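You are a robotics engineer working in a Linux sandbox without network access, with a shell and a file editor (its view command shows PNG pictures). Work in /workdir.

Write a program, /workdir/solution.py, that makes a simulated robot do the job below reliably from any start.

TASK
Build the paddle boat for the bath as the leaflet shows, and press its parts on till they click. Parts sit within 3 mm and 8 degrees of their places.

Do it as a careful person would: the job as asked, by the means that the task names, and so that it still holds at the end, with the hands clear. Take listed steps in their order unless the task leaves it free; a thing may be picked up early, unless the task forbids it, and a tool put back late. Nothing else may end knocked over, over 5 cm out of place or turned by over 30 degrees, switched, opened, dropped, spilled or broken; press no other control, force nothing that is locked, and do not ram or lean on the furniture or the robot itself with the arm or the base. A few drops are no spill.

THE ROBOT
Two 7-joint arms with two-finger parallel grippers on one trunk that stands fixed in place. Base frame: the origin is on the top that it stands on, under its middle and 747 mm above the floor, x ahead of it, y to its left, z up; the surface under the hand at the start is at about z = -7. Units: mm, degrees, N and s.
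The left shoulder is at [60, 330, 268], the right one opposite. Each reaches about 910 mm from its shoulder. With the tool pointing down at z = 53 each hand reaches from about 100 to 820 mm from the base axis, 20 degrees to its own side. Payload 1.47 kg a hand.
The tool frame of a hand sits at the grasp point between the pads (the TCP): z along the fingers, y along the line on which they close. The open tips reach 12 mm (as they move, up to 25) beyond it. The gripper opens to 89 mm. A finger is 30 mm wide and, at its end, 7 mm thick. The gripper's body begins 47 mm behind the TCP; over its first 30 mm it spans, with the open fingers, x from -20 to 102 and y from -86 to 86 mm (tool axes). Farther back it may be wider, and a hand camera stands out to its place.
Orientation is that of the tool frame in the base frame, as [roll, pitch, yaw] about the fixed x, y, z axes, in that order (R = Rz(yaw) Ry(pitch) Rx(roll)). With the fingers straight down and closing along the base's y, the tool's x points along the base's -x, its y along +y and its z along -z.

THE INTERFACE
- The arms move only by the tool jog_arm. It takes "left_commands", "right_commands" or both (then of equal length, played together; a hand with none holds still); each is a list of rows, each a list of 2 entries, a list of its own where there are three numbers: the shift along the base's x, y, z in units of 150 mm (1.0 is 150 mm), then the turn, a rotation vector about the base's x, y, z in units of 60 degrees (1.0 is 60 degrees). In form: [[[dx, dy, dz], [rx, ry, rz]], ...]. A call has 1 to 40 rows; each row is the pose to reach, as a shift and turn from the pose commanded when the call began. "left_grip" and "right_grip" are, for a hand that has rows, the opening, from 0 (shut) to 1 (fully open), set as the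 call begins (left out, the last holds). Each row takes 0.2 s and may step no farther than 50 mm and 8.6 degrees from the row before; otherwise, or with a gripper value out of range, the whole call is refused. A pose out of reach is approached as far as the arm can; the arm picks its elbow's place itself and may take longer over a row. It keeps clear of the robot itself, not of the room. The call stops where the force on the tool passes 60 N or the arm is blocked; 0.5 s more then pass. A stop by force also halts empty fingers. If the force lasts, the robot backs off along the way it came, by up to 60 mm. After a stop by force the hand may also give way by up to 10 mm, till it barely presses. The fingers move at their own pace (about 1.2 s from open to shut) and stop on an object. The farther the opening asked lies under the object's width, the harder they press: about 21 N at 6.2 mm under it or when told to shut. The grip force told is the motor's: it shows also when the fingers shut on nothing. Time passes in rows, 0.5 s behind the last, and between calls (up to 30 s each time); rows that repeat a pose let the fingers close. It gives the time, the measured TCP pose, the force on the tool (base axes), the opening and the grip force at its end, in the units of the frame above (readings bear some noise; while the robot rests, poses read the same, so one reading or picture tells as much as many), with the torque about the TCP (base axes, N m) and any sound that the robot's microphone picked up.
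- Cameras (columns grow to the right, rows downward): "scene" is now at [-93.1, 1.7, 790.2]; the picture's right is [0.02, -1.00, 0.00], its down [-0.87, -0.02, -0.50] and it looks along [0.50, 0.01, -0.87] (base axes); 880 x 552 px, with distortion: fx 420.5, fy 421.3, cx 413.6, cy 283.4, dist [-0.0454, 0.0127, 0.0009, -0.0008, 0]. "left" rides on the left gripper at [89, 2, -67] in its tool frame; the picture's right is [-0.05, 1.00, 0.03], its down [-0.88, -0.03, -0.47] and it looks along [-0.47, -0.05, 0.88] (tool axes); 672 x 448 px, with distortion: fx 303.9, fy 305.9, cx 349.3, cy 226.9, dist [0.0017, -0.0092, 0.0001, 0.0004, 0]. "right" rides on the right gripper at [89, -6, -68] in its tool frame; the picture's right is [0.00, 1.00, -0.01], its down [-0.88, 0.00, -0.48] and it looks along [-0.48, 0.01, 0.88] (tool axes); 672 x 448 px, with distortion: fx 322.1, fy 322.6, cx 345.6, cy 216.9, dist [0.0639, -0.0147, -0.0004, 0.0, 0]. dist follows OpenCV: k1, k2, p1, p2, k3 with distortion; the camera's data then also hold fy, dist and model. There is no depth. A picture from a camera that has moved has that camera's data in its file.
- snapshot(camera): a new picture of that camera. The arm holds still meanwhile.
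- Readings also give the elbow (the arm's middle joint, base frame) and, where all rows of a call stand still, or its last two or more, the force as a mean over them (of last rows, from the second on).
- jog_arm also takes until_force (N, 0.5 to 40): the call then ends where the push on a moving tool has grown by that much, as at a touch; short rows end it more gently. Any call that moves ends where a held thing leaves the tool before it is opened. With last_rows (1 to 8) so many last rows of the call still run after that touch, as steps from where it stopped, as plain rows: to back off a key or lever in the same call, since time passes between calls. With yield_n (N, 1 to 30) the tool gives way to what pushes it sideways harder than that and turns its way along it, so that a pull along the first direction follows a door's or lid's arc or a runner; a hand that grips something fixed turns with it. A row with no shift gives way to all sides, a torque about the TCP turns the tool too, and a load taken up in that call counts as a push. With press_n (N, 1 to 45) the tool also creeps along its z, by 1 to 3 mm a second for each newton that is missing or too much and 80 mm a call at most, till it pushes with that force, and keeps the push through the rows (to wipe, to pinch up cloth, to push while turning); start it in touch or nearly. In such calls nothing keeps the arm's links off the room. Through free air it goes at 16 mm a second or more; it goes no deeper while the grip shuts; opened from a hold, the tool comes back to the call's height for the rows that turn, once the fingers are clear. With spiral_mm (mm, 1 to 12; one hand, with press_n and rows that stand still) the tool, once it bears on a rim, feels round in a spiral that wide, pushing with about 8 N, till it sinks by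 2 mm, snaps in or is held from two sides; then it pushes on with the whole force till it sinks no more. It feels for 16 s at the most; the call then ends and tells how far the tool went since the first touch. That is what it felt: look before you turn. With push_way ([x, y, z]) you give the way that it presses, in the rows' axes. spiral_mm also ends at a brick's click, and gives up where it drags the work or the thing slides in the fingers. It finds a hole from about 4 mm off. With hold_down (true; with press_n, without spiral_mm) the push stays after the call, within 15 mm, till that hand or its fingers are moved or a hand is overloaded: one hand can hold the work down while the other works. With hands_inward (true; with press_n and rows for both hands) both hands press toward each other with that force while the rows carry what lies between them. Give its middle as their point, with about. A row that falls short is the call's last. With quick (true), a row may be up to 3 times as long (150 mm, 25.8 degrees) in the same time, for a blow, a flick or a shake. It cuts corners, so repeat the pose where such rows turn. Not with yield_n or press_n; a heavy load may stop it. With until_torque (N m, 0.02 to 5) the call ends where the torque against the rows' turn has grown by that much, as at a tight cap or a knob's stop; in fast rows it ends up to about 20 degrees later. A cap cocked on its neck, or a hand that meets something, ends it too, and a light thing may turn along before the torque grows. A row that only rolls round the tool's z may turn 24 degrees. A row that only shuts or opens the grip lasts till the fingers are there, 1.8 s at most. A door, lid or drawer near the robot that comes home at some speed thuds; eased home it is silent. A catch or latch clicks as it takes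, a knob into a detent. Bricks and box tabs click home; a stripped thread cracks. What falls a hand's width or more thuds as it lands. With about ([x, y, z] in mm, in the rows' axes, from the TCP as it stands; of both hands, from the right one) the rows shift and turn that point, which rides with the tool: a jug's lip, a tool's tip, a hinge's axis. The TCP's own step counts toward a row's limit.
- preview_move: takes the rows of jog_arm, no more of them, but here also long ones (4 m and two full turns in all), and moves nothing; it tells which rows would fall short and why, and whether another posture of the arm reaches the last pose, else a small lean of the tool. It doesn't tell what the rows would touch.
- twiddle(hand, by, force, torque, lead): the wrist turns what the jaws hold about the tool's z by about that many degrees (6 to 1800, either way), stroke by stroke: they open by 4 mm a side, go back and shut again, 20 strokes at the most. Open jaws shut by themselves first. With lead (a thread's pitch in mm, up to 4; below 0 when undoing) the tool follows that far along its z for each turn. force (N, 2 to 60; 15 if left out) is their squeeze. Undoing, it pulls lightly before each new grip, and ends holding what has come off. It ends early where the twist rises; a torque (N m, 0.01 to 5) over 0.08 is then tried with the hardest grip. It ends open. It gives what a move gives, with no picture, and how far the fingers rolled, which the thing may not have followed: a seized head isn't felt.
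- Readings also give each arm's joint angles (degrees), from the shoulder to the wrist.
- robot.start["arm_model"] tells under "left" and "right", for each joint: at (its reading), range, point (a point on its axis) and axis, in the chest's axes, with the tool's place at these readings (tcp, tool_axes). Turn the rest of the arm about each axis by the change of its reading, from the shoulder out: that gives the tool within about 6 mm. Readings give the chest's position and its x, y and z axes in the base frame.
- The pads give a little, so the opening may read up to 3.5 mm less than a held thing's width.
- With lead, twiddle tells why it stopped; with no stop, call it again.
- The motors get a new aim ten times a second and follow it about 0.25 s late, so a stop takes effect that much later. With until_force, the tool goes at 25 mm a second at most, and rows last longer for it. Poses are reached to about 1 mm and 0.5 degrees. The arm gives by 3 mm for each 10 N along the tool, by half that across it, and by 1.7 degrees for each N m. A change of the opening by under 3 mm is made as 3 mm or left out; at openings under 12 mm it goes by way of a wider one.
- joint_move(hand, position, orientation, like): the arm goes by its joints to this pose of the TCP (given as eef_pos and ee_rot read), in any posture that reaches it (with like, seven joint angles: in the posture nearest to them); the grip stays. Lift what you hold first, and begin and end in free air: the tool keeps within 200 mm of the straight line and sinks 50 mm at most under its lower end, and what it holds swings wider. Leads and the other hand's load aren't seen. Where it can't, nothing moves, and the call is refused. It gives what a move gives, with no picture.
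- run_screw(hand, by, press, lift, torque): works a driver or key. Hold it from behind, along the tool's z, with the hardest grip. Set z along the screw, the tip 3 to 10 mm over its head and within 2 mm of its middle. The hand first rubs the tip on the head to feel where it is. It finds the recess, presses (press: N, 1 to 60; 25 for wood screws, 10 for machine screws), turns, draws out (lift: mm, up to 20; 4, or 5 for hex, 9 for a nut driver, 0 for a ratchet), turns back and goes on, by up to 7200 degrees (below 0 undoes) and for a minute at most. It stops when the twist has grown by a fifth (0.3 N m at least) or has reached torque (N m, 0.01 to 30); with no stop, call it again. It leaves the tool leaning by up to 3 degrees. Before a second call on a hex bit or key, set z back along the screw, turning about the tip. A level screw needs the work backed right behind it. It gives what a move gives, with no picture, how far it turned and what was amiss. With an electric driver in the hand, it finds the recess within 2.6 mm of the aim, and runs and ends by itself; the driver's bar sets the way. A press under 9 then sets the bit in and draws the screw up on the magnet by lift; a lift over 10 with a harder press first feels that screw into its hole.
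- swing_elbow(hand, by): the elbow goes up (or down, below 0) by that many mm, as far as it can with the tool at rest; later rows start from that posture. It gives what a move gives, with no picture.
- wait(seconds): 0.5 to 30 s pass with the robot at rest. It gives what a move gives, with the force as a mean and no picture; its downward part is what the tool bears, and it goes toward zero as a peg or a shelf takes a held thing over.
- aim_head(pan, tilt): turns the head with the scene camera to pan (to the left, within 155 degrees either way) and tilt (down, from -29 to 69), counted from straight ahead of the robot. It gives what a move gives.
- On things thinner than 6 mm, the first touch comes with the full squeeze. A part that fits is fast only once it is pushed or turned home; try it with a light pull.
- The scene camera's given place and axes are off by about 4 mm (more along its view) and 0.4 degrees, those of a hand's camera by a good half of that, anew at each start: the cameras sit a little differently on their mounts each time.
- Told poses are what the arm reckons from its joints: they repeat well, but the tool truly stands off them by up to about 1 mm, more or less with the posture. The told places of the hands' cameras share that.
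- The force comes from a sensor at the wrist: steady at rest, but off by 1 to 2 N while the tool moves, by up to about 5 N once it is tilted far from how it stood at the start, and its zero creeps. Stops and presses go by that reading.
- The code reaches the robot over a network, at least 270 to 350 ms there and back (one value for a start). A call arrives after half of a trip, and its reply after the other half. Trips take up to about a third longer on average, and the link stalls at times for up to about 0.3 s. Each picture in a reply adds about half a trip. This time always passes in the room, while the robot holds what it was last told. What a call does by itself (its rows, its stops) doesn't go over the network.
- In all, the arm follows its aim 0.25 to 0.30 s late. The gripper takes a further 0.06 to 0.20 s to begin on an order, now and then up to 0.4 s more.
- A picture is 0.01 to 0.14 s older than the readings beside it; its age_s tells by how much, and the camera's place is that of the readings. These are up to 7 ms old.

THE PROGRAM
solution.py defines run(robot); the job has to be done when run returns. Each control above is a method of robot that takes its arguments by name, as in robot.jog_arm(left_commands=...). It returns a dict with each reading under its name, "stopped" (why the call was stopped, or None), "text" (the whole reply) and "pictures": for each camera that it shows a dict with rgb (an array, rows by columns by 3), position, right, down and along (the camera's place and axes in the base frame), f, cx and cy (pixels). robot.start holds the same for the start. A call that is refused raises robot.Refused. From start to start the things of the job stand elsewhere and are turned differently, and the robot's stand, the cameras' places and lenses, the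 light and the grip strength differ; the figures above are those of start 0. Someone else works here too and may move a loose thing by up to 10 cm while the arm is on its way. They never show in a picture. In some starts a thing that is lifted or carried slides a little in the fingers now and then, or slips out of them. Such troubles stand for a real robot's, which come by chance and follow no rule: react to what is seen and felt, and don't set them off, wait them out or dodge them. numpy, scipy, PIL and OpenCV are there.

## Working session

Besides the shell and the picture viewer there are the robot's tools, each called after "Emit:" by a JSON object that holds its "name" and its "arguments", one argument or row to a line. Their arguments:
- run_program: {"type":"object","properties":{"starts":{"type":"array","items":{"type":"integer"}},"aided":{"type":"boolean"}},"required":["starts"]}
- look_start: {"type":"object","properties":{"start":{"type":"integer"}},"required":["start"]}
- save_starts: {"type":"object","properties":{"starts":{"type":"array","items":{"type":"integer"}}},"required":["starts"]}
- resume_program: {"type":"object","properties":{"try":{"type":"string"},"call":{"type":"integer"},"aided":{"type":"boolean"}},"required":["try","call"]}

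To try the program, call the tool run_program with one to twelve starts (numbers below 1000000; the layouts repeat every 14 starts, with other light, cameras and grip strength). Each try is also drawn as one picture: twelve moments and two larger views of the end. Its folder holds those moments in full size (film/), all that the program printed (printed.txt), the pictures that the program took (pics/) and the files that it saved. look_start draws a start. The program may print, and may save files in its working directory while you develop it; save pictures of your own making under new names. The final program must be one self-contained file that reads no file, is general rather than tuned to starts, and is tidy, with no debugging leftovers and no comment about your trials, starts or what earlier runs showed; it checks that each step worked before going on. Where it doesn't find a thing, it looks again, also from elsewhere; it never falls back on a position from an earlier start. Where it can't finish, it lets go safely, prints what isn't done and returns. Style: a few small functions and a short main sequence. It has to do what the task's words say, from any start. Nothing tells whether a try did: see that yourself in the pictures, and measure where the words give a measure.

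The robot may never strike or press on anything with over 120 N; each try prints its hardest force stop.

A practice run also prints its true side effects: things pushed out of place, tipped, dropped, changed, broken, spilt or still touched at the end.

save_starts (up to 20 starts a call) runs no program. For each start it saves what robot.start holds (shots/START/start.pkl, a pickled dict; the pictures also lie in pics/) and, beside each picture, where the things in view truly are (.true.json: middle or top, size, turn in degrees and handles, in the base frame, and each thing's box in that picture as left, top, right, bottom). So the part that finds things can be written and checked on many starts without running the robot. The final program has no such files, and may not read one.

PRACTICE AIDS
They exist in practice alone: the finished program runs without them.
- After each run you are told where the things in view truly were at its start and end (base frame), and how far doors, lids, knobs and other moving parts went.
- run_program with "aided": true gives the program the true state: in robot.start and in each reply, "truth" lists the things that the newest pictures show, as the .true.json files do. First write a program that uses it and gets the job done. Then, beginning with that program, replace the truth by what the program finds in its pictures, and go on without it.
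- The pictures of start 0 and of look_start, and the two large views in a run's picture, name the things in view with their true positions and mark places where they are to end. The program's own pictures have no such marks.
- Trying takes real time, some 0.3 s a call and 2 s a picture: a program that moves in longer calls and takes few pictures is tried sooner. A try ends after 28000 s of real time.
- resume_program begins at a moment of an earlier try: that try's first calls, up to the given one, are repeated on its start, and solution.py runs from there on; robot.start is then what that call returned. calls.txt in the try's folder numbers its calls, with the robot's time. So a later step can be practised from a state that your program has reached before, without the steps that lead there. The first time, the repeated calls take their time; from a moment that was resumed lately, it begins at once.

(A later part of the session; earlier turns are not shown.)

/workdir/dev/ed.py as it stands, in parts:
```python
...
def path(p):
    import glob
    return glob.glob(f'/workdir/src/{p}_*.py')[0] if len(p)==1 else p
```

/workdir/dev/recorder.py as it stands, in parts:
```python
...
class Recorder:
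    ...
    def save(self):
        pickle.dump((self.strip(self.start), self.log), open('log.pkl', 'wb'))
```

View /tmp/m1.png

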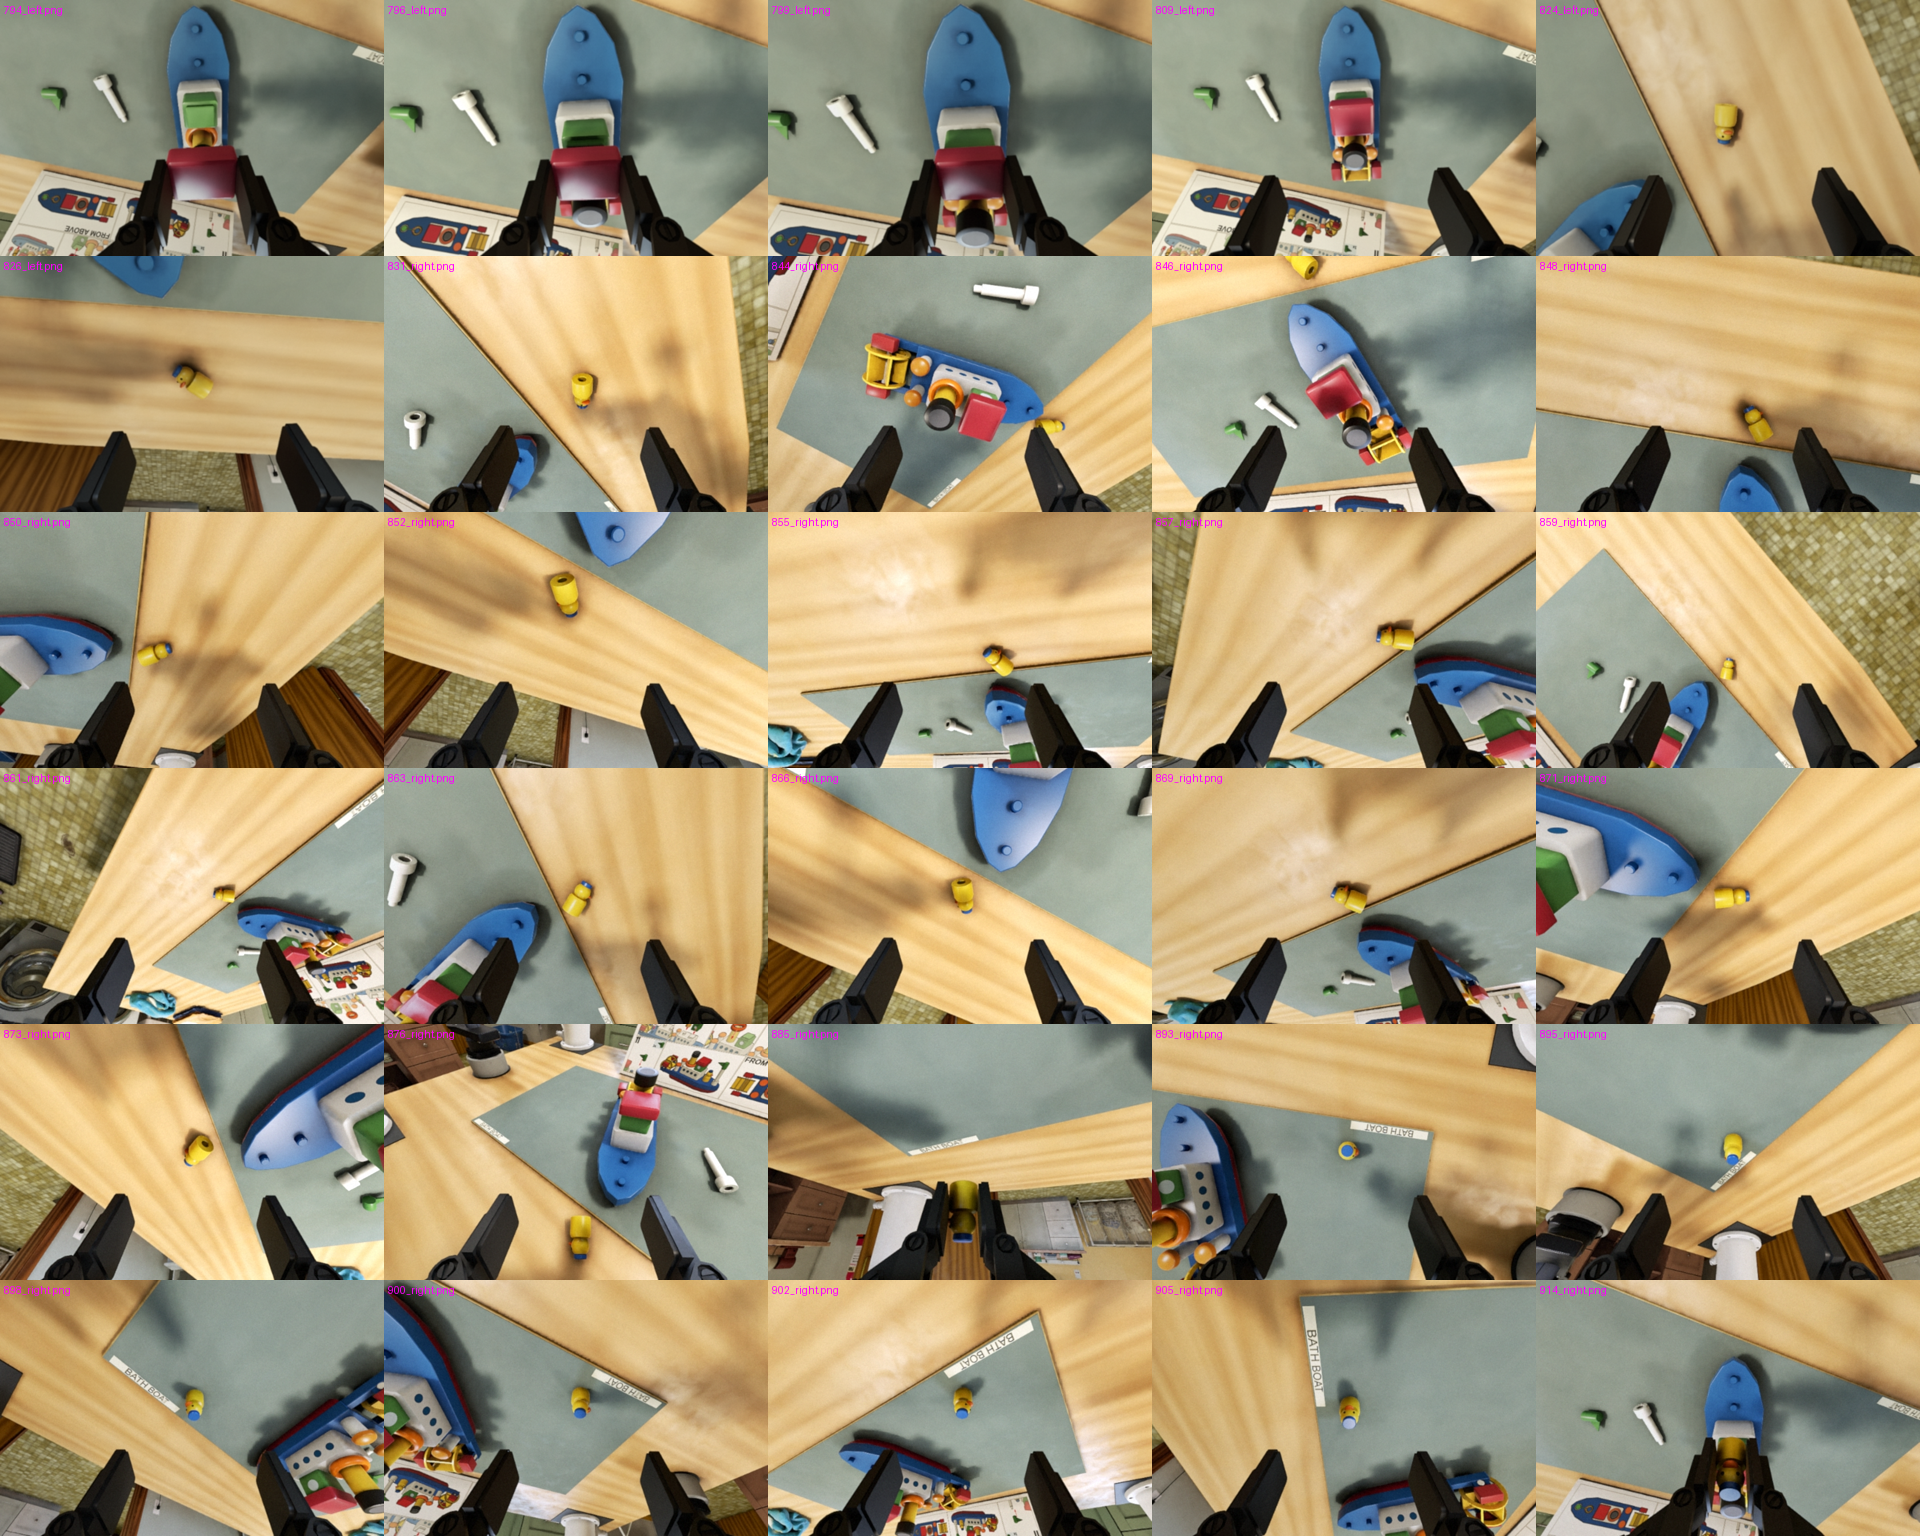

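View /tmp/m2.png

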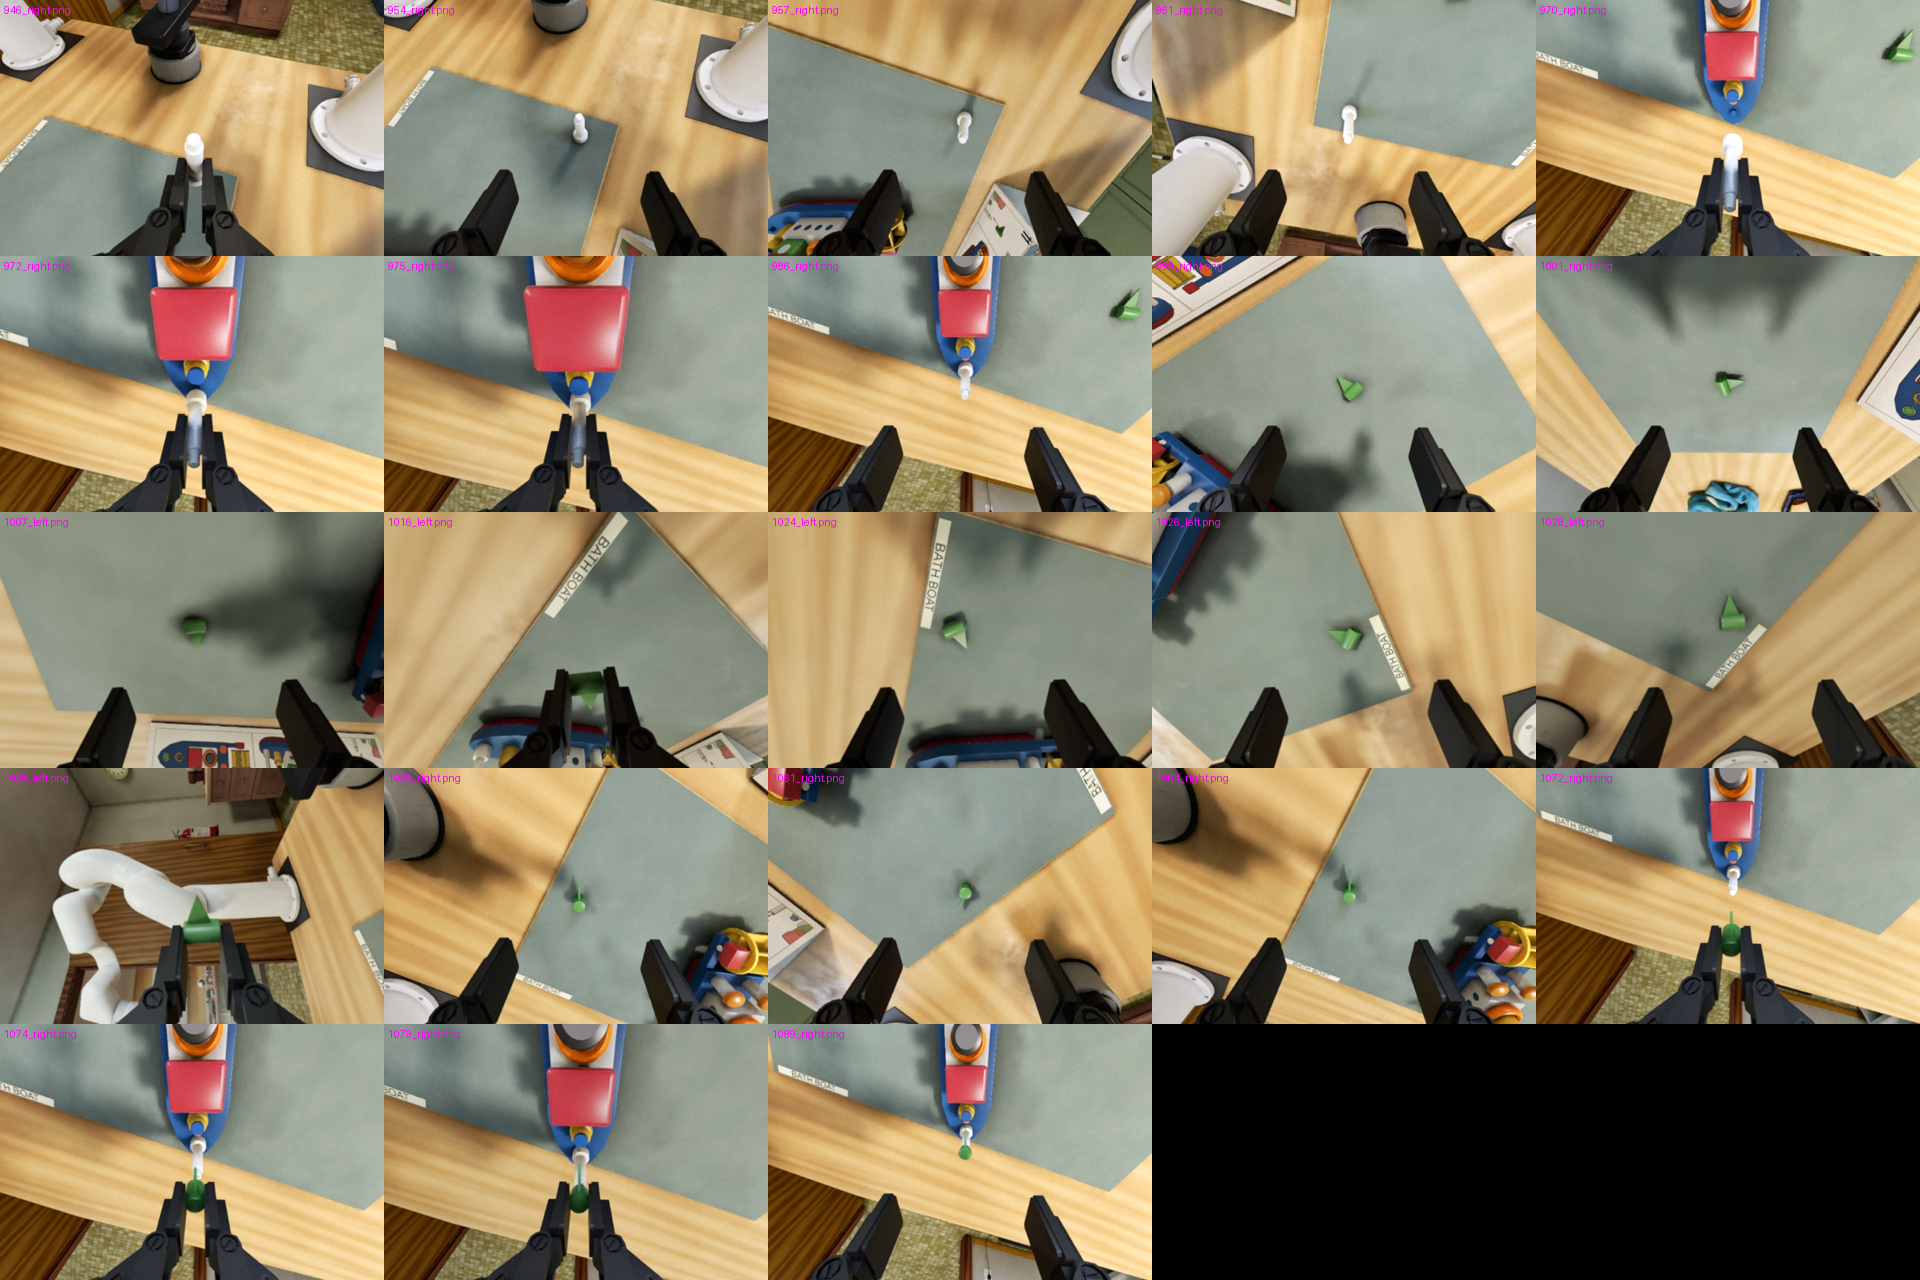

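View /tmp/m3.png

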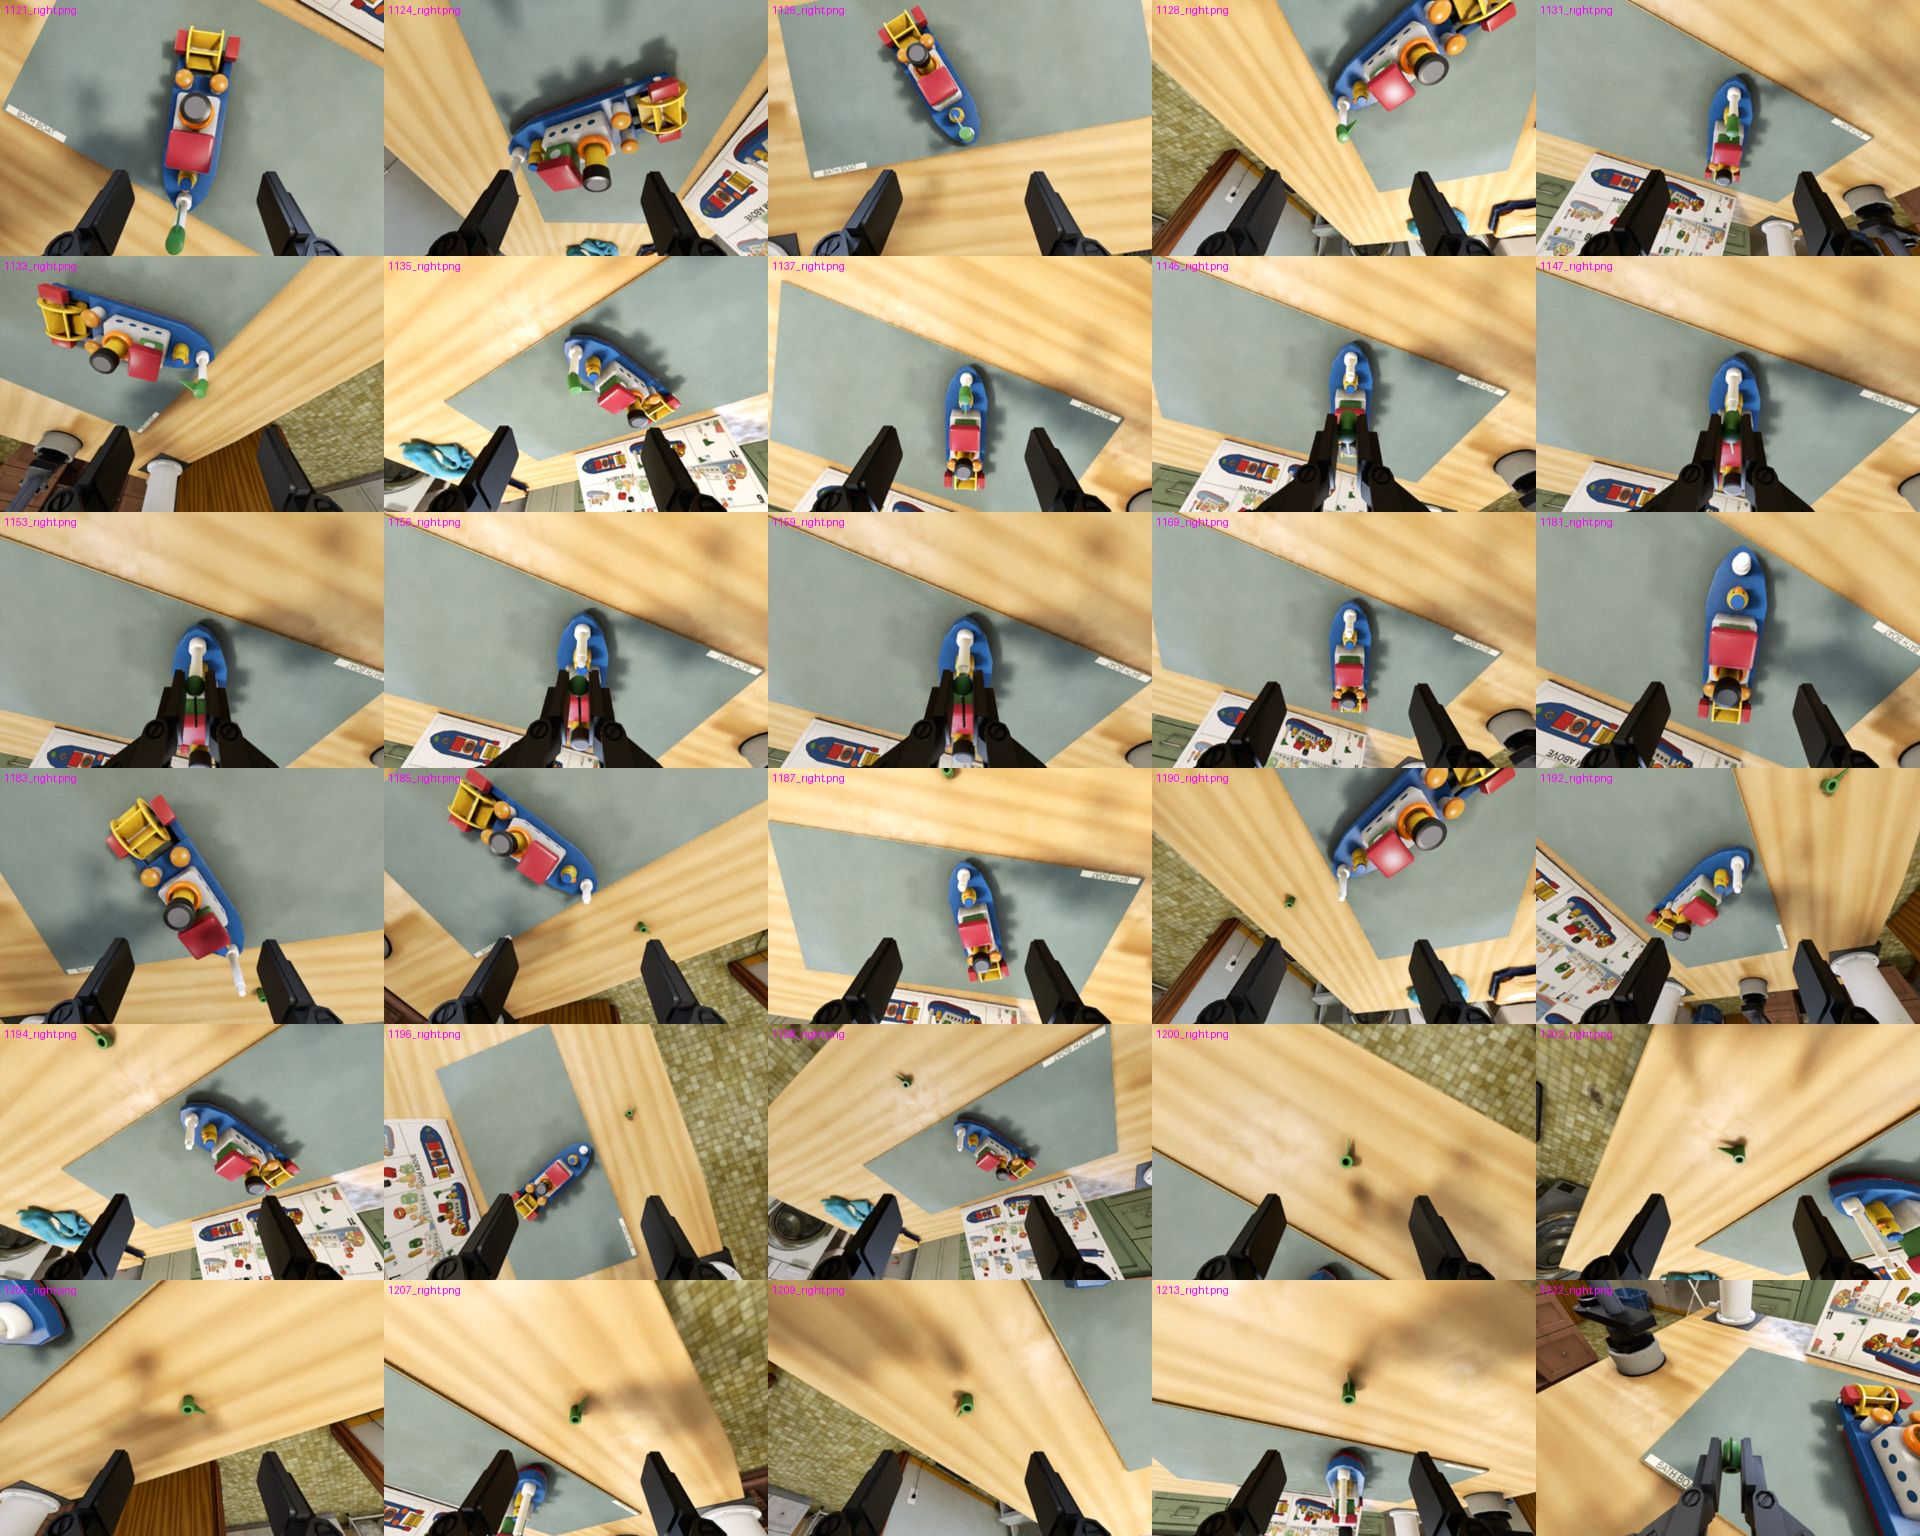

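```bash
cd /workdir && for s in 127 132 136 138 139; do echo "== $s"; ls runs/047_start$s/pics/*.png | xargs -n1 basename | sort -n | tr '\n' ' ' | sed 's/\.png//g; s/_right/R/g; s/_left/L/g'; echo; done; sed -n 1025,1065p runs/047_start128/calls.txt | tr '\n' ';'
```

```text
== 127
000L 000R 000_scene 010L 012L 015L 017L 020L 024R 026R 029R 031R 034R 038L 041L 043L 046L 048L 051L 053L 056L 061R 063R 066R 068R 071R 073R 077R 082L 085L 087L 090L 100L 110L 112L 115L 124L 133L 135L 138L 148L 160R 169R 178R 180R 182R 196L 198L 200L 210L 212L 220L 222L 224L 226L 235L 237L 241L 250L 263L 265L 272R 280R 282R 290R 292R 294R 298L 301L 304L 312L 323L 329L 339L 358L 360L 362L 364L 366L 375L 385L 388L 398L 404R 406R 411L 421L 429L 431L 434L 442L 444L 448L 458L 461L 464L 466L 468L 471L 473L 475L 477L 479L 481L 484L 486L 490R 492R 494R 496R 498R 504L 506L 509L 511L 514L 517L 527L 529L 532L 541L 554L 557L 559L 567L 575L 577L 579L 589L 591L 596L 606L 608L 610L 613L 624L 626L 629L 639L 642L 645L 647L 655L 657L 665L 668L 670L 672L 681L 683L 689L 699L 702L 705L 707L 716L 718L 722L 733L 735L 737L 739L 753L 756L 759L 761L 763L 766L 769L 771L 773L 775L 777L 779L 781L 784L 787L 797L 805L 807L 810L 812L 814L 817L 831L 840L 842L 844L 847L 849L 851L 861L 863L 866L 876L 892L 894L 897L 906L 914L 916L 918L 927L 929L 940L 942L 944L 949R 958R 978L 980L 982L 990L 992L 997L 1007L 1010L 1013L 1019R 1030R 1032R 
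== 132
000L 000R 000_scene 008L 010L 012L 015L 017L 021R 024R 026R 029R 031R 035L 038L 040L 043L 045L 048L 053R 056R 058R 061R 065R 067R 070R 073R 075R 078R 080R 083R 085R 091L 101L 111L 114L 120R 129R 143L 152L 161L 163L 167L 178L 180L 182L 191L 193L 201L 203L 207R 213L 215L 217L 220L 222L 226R 228R 230R 236L 245L 248L 251L 261L 275L 277L 284R 293R 295R 303R 305R 308R 311R 314R 317R 326R 335R 337R 339R 349R 359R 363R 373R 380R 382R 384R 386R 390R 399R 410R 421R 428L 430L 437R 445R 453R 456R 461L 469L 471L 476L 486L 501L 503L 510R 520R 528R 530R 537L 545L 547L 550L 560L 574L 578L 581L 591L 599L 601L 605R 614R 623R 625R 631L 639L 641L 653L 656L 662R 665R 674R 683R 685R 691L 699L 701L 704L 714L 730L 732L 734L 742L 744L 751L 753L 759R 761R 769R 771R 774R 784R 786R 788R 793L 807L 809L 811L 813L 815L 817L 820L 825R 839R 841R 843R 845R 847R 850R 853R 856R 870R 872R 874R 877R 879R 882R 885R 890L 898L 900L 904L 914L 928L 930L 936R 944R 952R 954R 956R 959R 962R 966R 974R 976R 979R 989R 1001R 1003R 1006R 1015R 1024R 1027R 1029R 1037R 1039R 1042R 1052R 1065R 1067R 1070R 1078R 1086R 1088R 1090R 1099R 1118L 1121L 1123L 1132L 1134L 1139L 1149L 1151L 1153L 
== 136
000L 000R 000_scene 010L 013L 015L 018L 020L 024R 026R 029R 031R 034R 038L 041L 043L 046L 048L 051L 053L 056L 061R 063R 066R 068R 071R 073R 078L 081L 084L 086L 088L 091L 093L 095L 098L 100L 105R 107R 109R 112R 114R 118R 120R 123R 125R 131L 133L 136L 138L 140L 142L 145L 147L 151R 153R 156R 158R 160R 166L 168L 170L 172L 175L 177L 179L 181L 186R 188R 190R 192R 194R 200L 202L 204L 206L 209L 211L 213L 215L 219R 221R 224R 226R 228R 234L 236L 238L 240L 243L 246L 248L 250L 254R 256R 258R 260R 262R 265R 267R 273L 282L 291L 293L 298R 309R 318R 320R 324R 332R 344L 352L 360L 362L 366L 376L 378L 380L 390L 392L 399L 402L 404L 406L 416L 418L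 421L 431L 447L 449L 451L 459L 461L 469L 471L 473L 475L 477L 482R 490R 501R 504R 514R 534R 537R 539R 541R 543R 551R 562R 566R 575R 595R 597R 602L 611L 619L 622L 625L 633L 641L 643L 645L 655L 657L 661L 671L 684L 686L 688L 690L 692L 694L 697L 699L 703R 705R 707R 709R 711R 714R 716R 718R 721R 723R 729L 738L 746L 748L 751L 753L 755L 758L 767L 775L 777L 779L 781L 784L 786L 795L 797L 803L 813L 827L 829L 832L 842L 850L 853L 855L 863L 865L 868L 876L 879L 881L 883L 892L 894L 900L 909L 924L 926L 929L 938L 940L 947L 950L 953L 956L 964L 966L 969L 979L 992L 994L 996L 1005L 1008L 1012L 1022L 1039L 1041L 1044L 1058L 1066L 1069L 1071L 1073L 1076L 1078L 1087L 1089L 1094L 1103L 1117L 1119L 1123L 1131L 1133L 1136L 1146L 1158L 1160L 1162L 1171L 1191R 1194R 1196R 1204R 1206R 1217R 1220R 1223R 
== 138
000L 000R 000_scene 007L 010L 012L 014L 017L 021R 024R 026R 028R 031R 035L 038L 040L 044L 048L 051L 053L 056L 061R 064R 067R 069R 072R 075R 077R 081R 084R 087R 096R 105R 108R 110R 125R 127R 133L 148L 150L 152L 155L 158L 162L 164L 166L 177L 185L 187L 190L 192L 194L 196L 198L 201L 203L 206L 210L 212L 214L 216L 219L 221L 223L 225L 227L 230L 245L 247L 249L 251L 253L 255L 259L 261L 263L 265L 267L 271L 274L 276L 278L 288L 296L 298L 300L 303L 305L 307L 310L 313L 315L 318L 320L 322L 324L 326L 329L 331L 333L 335L 338L 340L 342L 344L 350R 352R 354R 356R 358R 360R 364R 366R 368R 370R 375L 377L 386L 388L 395L 397L 399L 405R 413R 415R 418R 429R 445R 447R 453L 461L 463L 470L 472L 474L 476L 478L 481L 483L 485L 488L 490L 492L 497R 507R 509R 516R 518R 520R 522R 527L 531L 540L 548L 550L 555R 564R 574R 585R 593R 595R 600L 602L 605L 614L 623L 625L 630R 638R 648R 651R 662R 669L 671L 673L 682L 690L 693L 698R 706R 708R 711R 720R 722R 728L 730L 739L 747L 749L 754R 763R 765R 768R 777R 779R 782R 787L 797L 806L 808L 810L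 819L 827L 829L 831L 840L 842L 847L 857L 870L 873L 875L 885L 887L 890L 899L 902L 905L 907L 916L 918L 925L 927L 929L 935R 943R 945R 956R 958R 960R 962R 971R 973R 976R 987R 1004R 1010L 1012L 1021L 1029L 1031L 1035L 1049L 1057L 1059L 1061L 1063L 1066L 1071R 1080R 1082R 1086R 1096R 1112R 1117L 1120L 1129L 1137L 1139L 1142L 1151L 1153L 1158L 1168L 1182L 1185L 1190R 1199R 1219L 1221L 1223L 1232L 1234L 1239L 1250L 1253L 1255L 
== 139
000L 000R 000_scene 010L 013L 015L 018L 020L 024R 027R 029R 031R 034R 038L 041L 043L 046L 048L 051L 053L 055L 061R 064R 066R 069R 071R 074R 079L 081L 084L 086L 089L 100L 110L 113L 119R 128R 137R 148R 157R 159R 162R 178L 180L 182L 193L 195L 203L 206L 209L 212L 221L 223L 227L 236L 240L 242L 244L 254L 256L 263L 266L 268L 270L 272L 278R 286R 297R 300R 309R 317R 319R 323L 325L 329L 340L 349L 351L 357R 366R 376R 380R 389R 396L 398L 404R 415R 424R 429L 431L 440L 443L 448L 457L 471L 474L 476L 484L 493L 495L 497L 505L 514L 516L 518L 527L 529L 534L 544L 557L 559L 561L 574L 576L 578L 580L 583L 585L 587L 589L 591L 593L 596L 598L 600L 603L 605L 613L 621L 623L 627L 629L 632L 635L 644L 646L 651L 662L 677L 679L 681L 690L 692L 696L 705L 720L 722L 725L 735L 737L 744L 747L 749L 751L 760L 762L 768L 777L 792L 794L 796L 805L 807L 813L 822L 837L 839L 844R 853R 863R 866R 868R 874L 876L 882R 891R 893R 896R 907R 923R 925R 930L 939L 947L 949L 954R 963R 971R 973R 976R 984R 986R 989R 999R 1013R 1018L 1020L 1029L 1049R 1051R 1053R 1061R 1063R 1068R 1078R 1095R 1097R 1099R 1110R 1112R 
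1025 2150.8 s joint_move;1026 2154.7 s jog_arm;1027 2156.2 s jog_arm;1028 2157.2 s jog_arm;1029 2158.3 s jog_arm;1030 2159.3 s jog_arm;1031 2160.4 s jog_arm;1032 2161.4 s jog_arm;1033 2162.5 s jog_arm;1034 2163.6 s jog_arm;1035 2164.8 s jog_arm;1036 2166.2 s jog_arm;1037 2168.4 s jog_arm;1038 2171.1 s jog_arm;1039 2172.3 s joint_move;1040 2176.6 s jog_arm;1041 2178.2 s jog_arm;1042 2179.3 s jog_arm;1043 2180.3 s jog_arm;1044 2181.4 s jog_arm;1045 2182.5 s jog_arm;1046 2183.6 s jog_arm;1047 2184.6 s jog_arm;1048 2185.6 s jog_arm;1049 2186.9 s jog_arm;1050 2188.0 s jog_arm;1051 2189.4 s jog_arm;1052 2191.7 s jog_arm;1053 2193.9 s joint_move;1054 2194.2 s snapshot;1055 2196.4 s joint_move;1056 2198.0 s joint_move;1057 2198.3 s snapshot;1058 2202.8 s joint_move;1059 2203.2 s snapshot;1060 2205.7 s joint_move;1061 2206.0 s snapshot;1062 2209.6 s joint_move;1063 2212.6 s joint_move;1064 2213.0 s snapshot;1065 2216.3 s joint_move;
```

```bash
cd /workdir && cat > dev/mont_all.py <<'EOF'
import sys,glob,os
from PIL import Image, ImageDraw
run,a,b=sys.argv[1],int(sys.argv[2]),int(sys.argv[3])
fs=sorted(glob.glob(f"runs/{run}/pics/*.png"),key=lambda f:int(os.path.basename(f).split('_')[0]))
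fs=[f for f in fs if a<=int(os.path.basename(f).split('_')[0])<=b][:96]
C=8;W,H=246,164
im=Image.new("RGB",(W*C,H*((len(fs)+C-1)//C)))
for k,f in enumerate(fs):
    p=Image.open(f).convert("RGB").resize((W,H))
    ImageDraw.Draw(p).text((4,4),os.path.basename(f),fill=(255,0,255))
    im.paste(p,(k%C*W,k//C*H))
im.save(sys.argv[4])
print(len(fs), fs[-1])
EOF
python3 dev/mont_all.py 047_start136 90 700 /tmp/a1.png
```

```text
96 runs/047_start136/pics/431_left.png
```

View /tmp/a1.png

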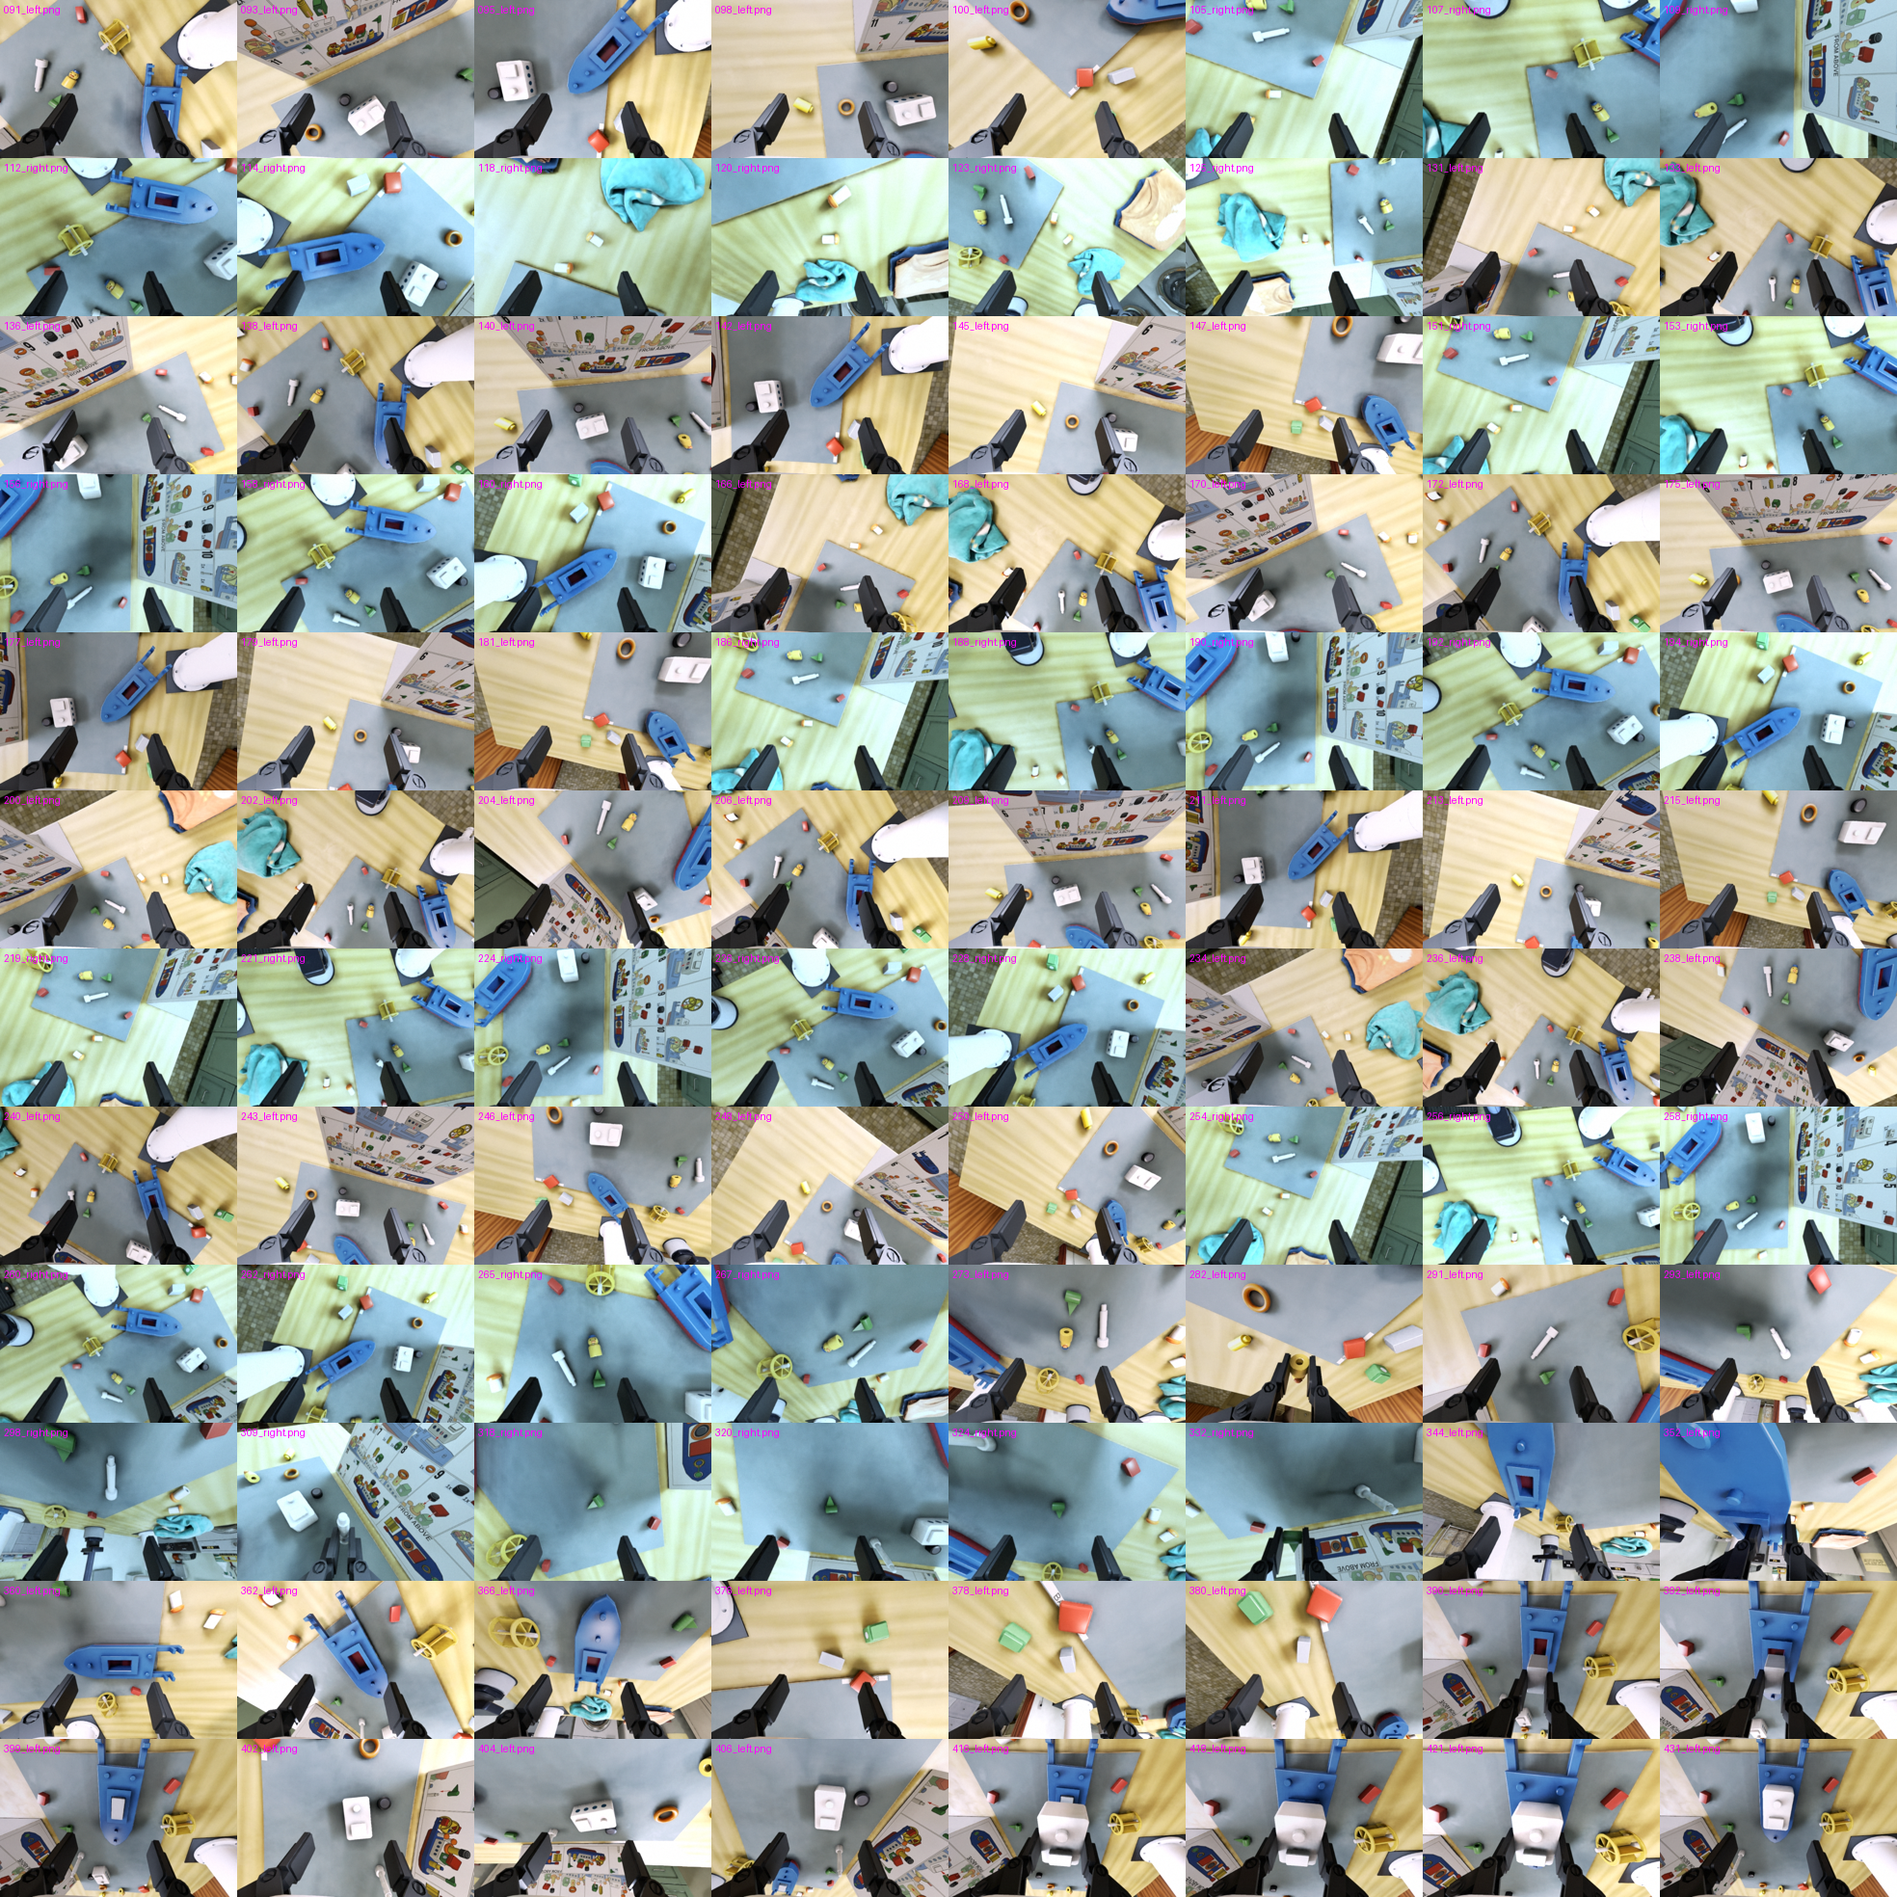

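```bash
cd /workdir && python3 dev/mont_all.py 047_start136 640 815 /tmp/a1.png; python3 dev/mont_all.py 047_start138 84 400 /tmp/a2.png; python3 dev/mont_all.py 047_start132 730 915 /tmp/a3.png
```

```text
44 runs/047_start136/pics/813_left.png
93 runs/047_start138/pics/399_left.png
44 runs/047_start132/pics/914_left.png
```

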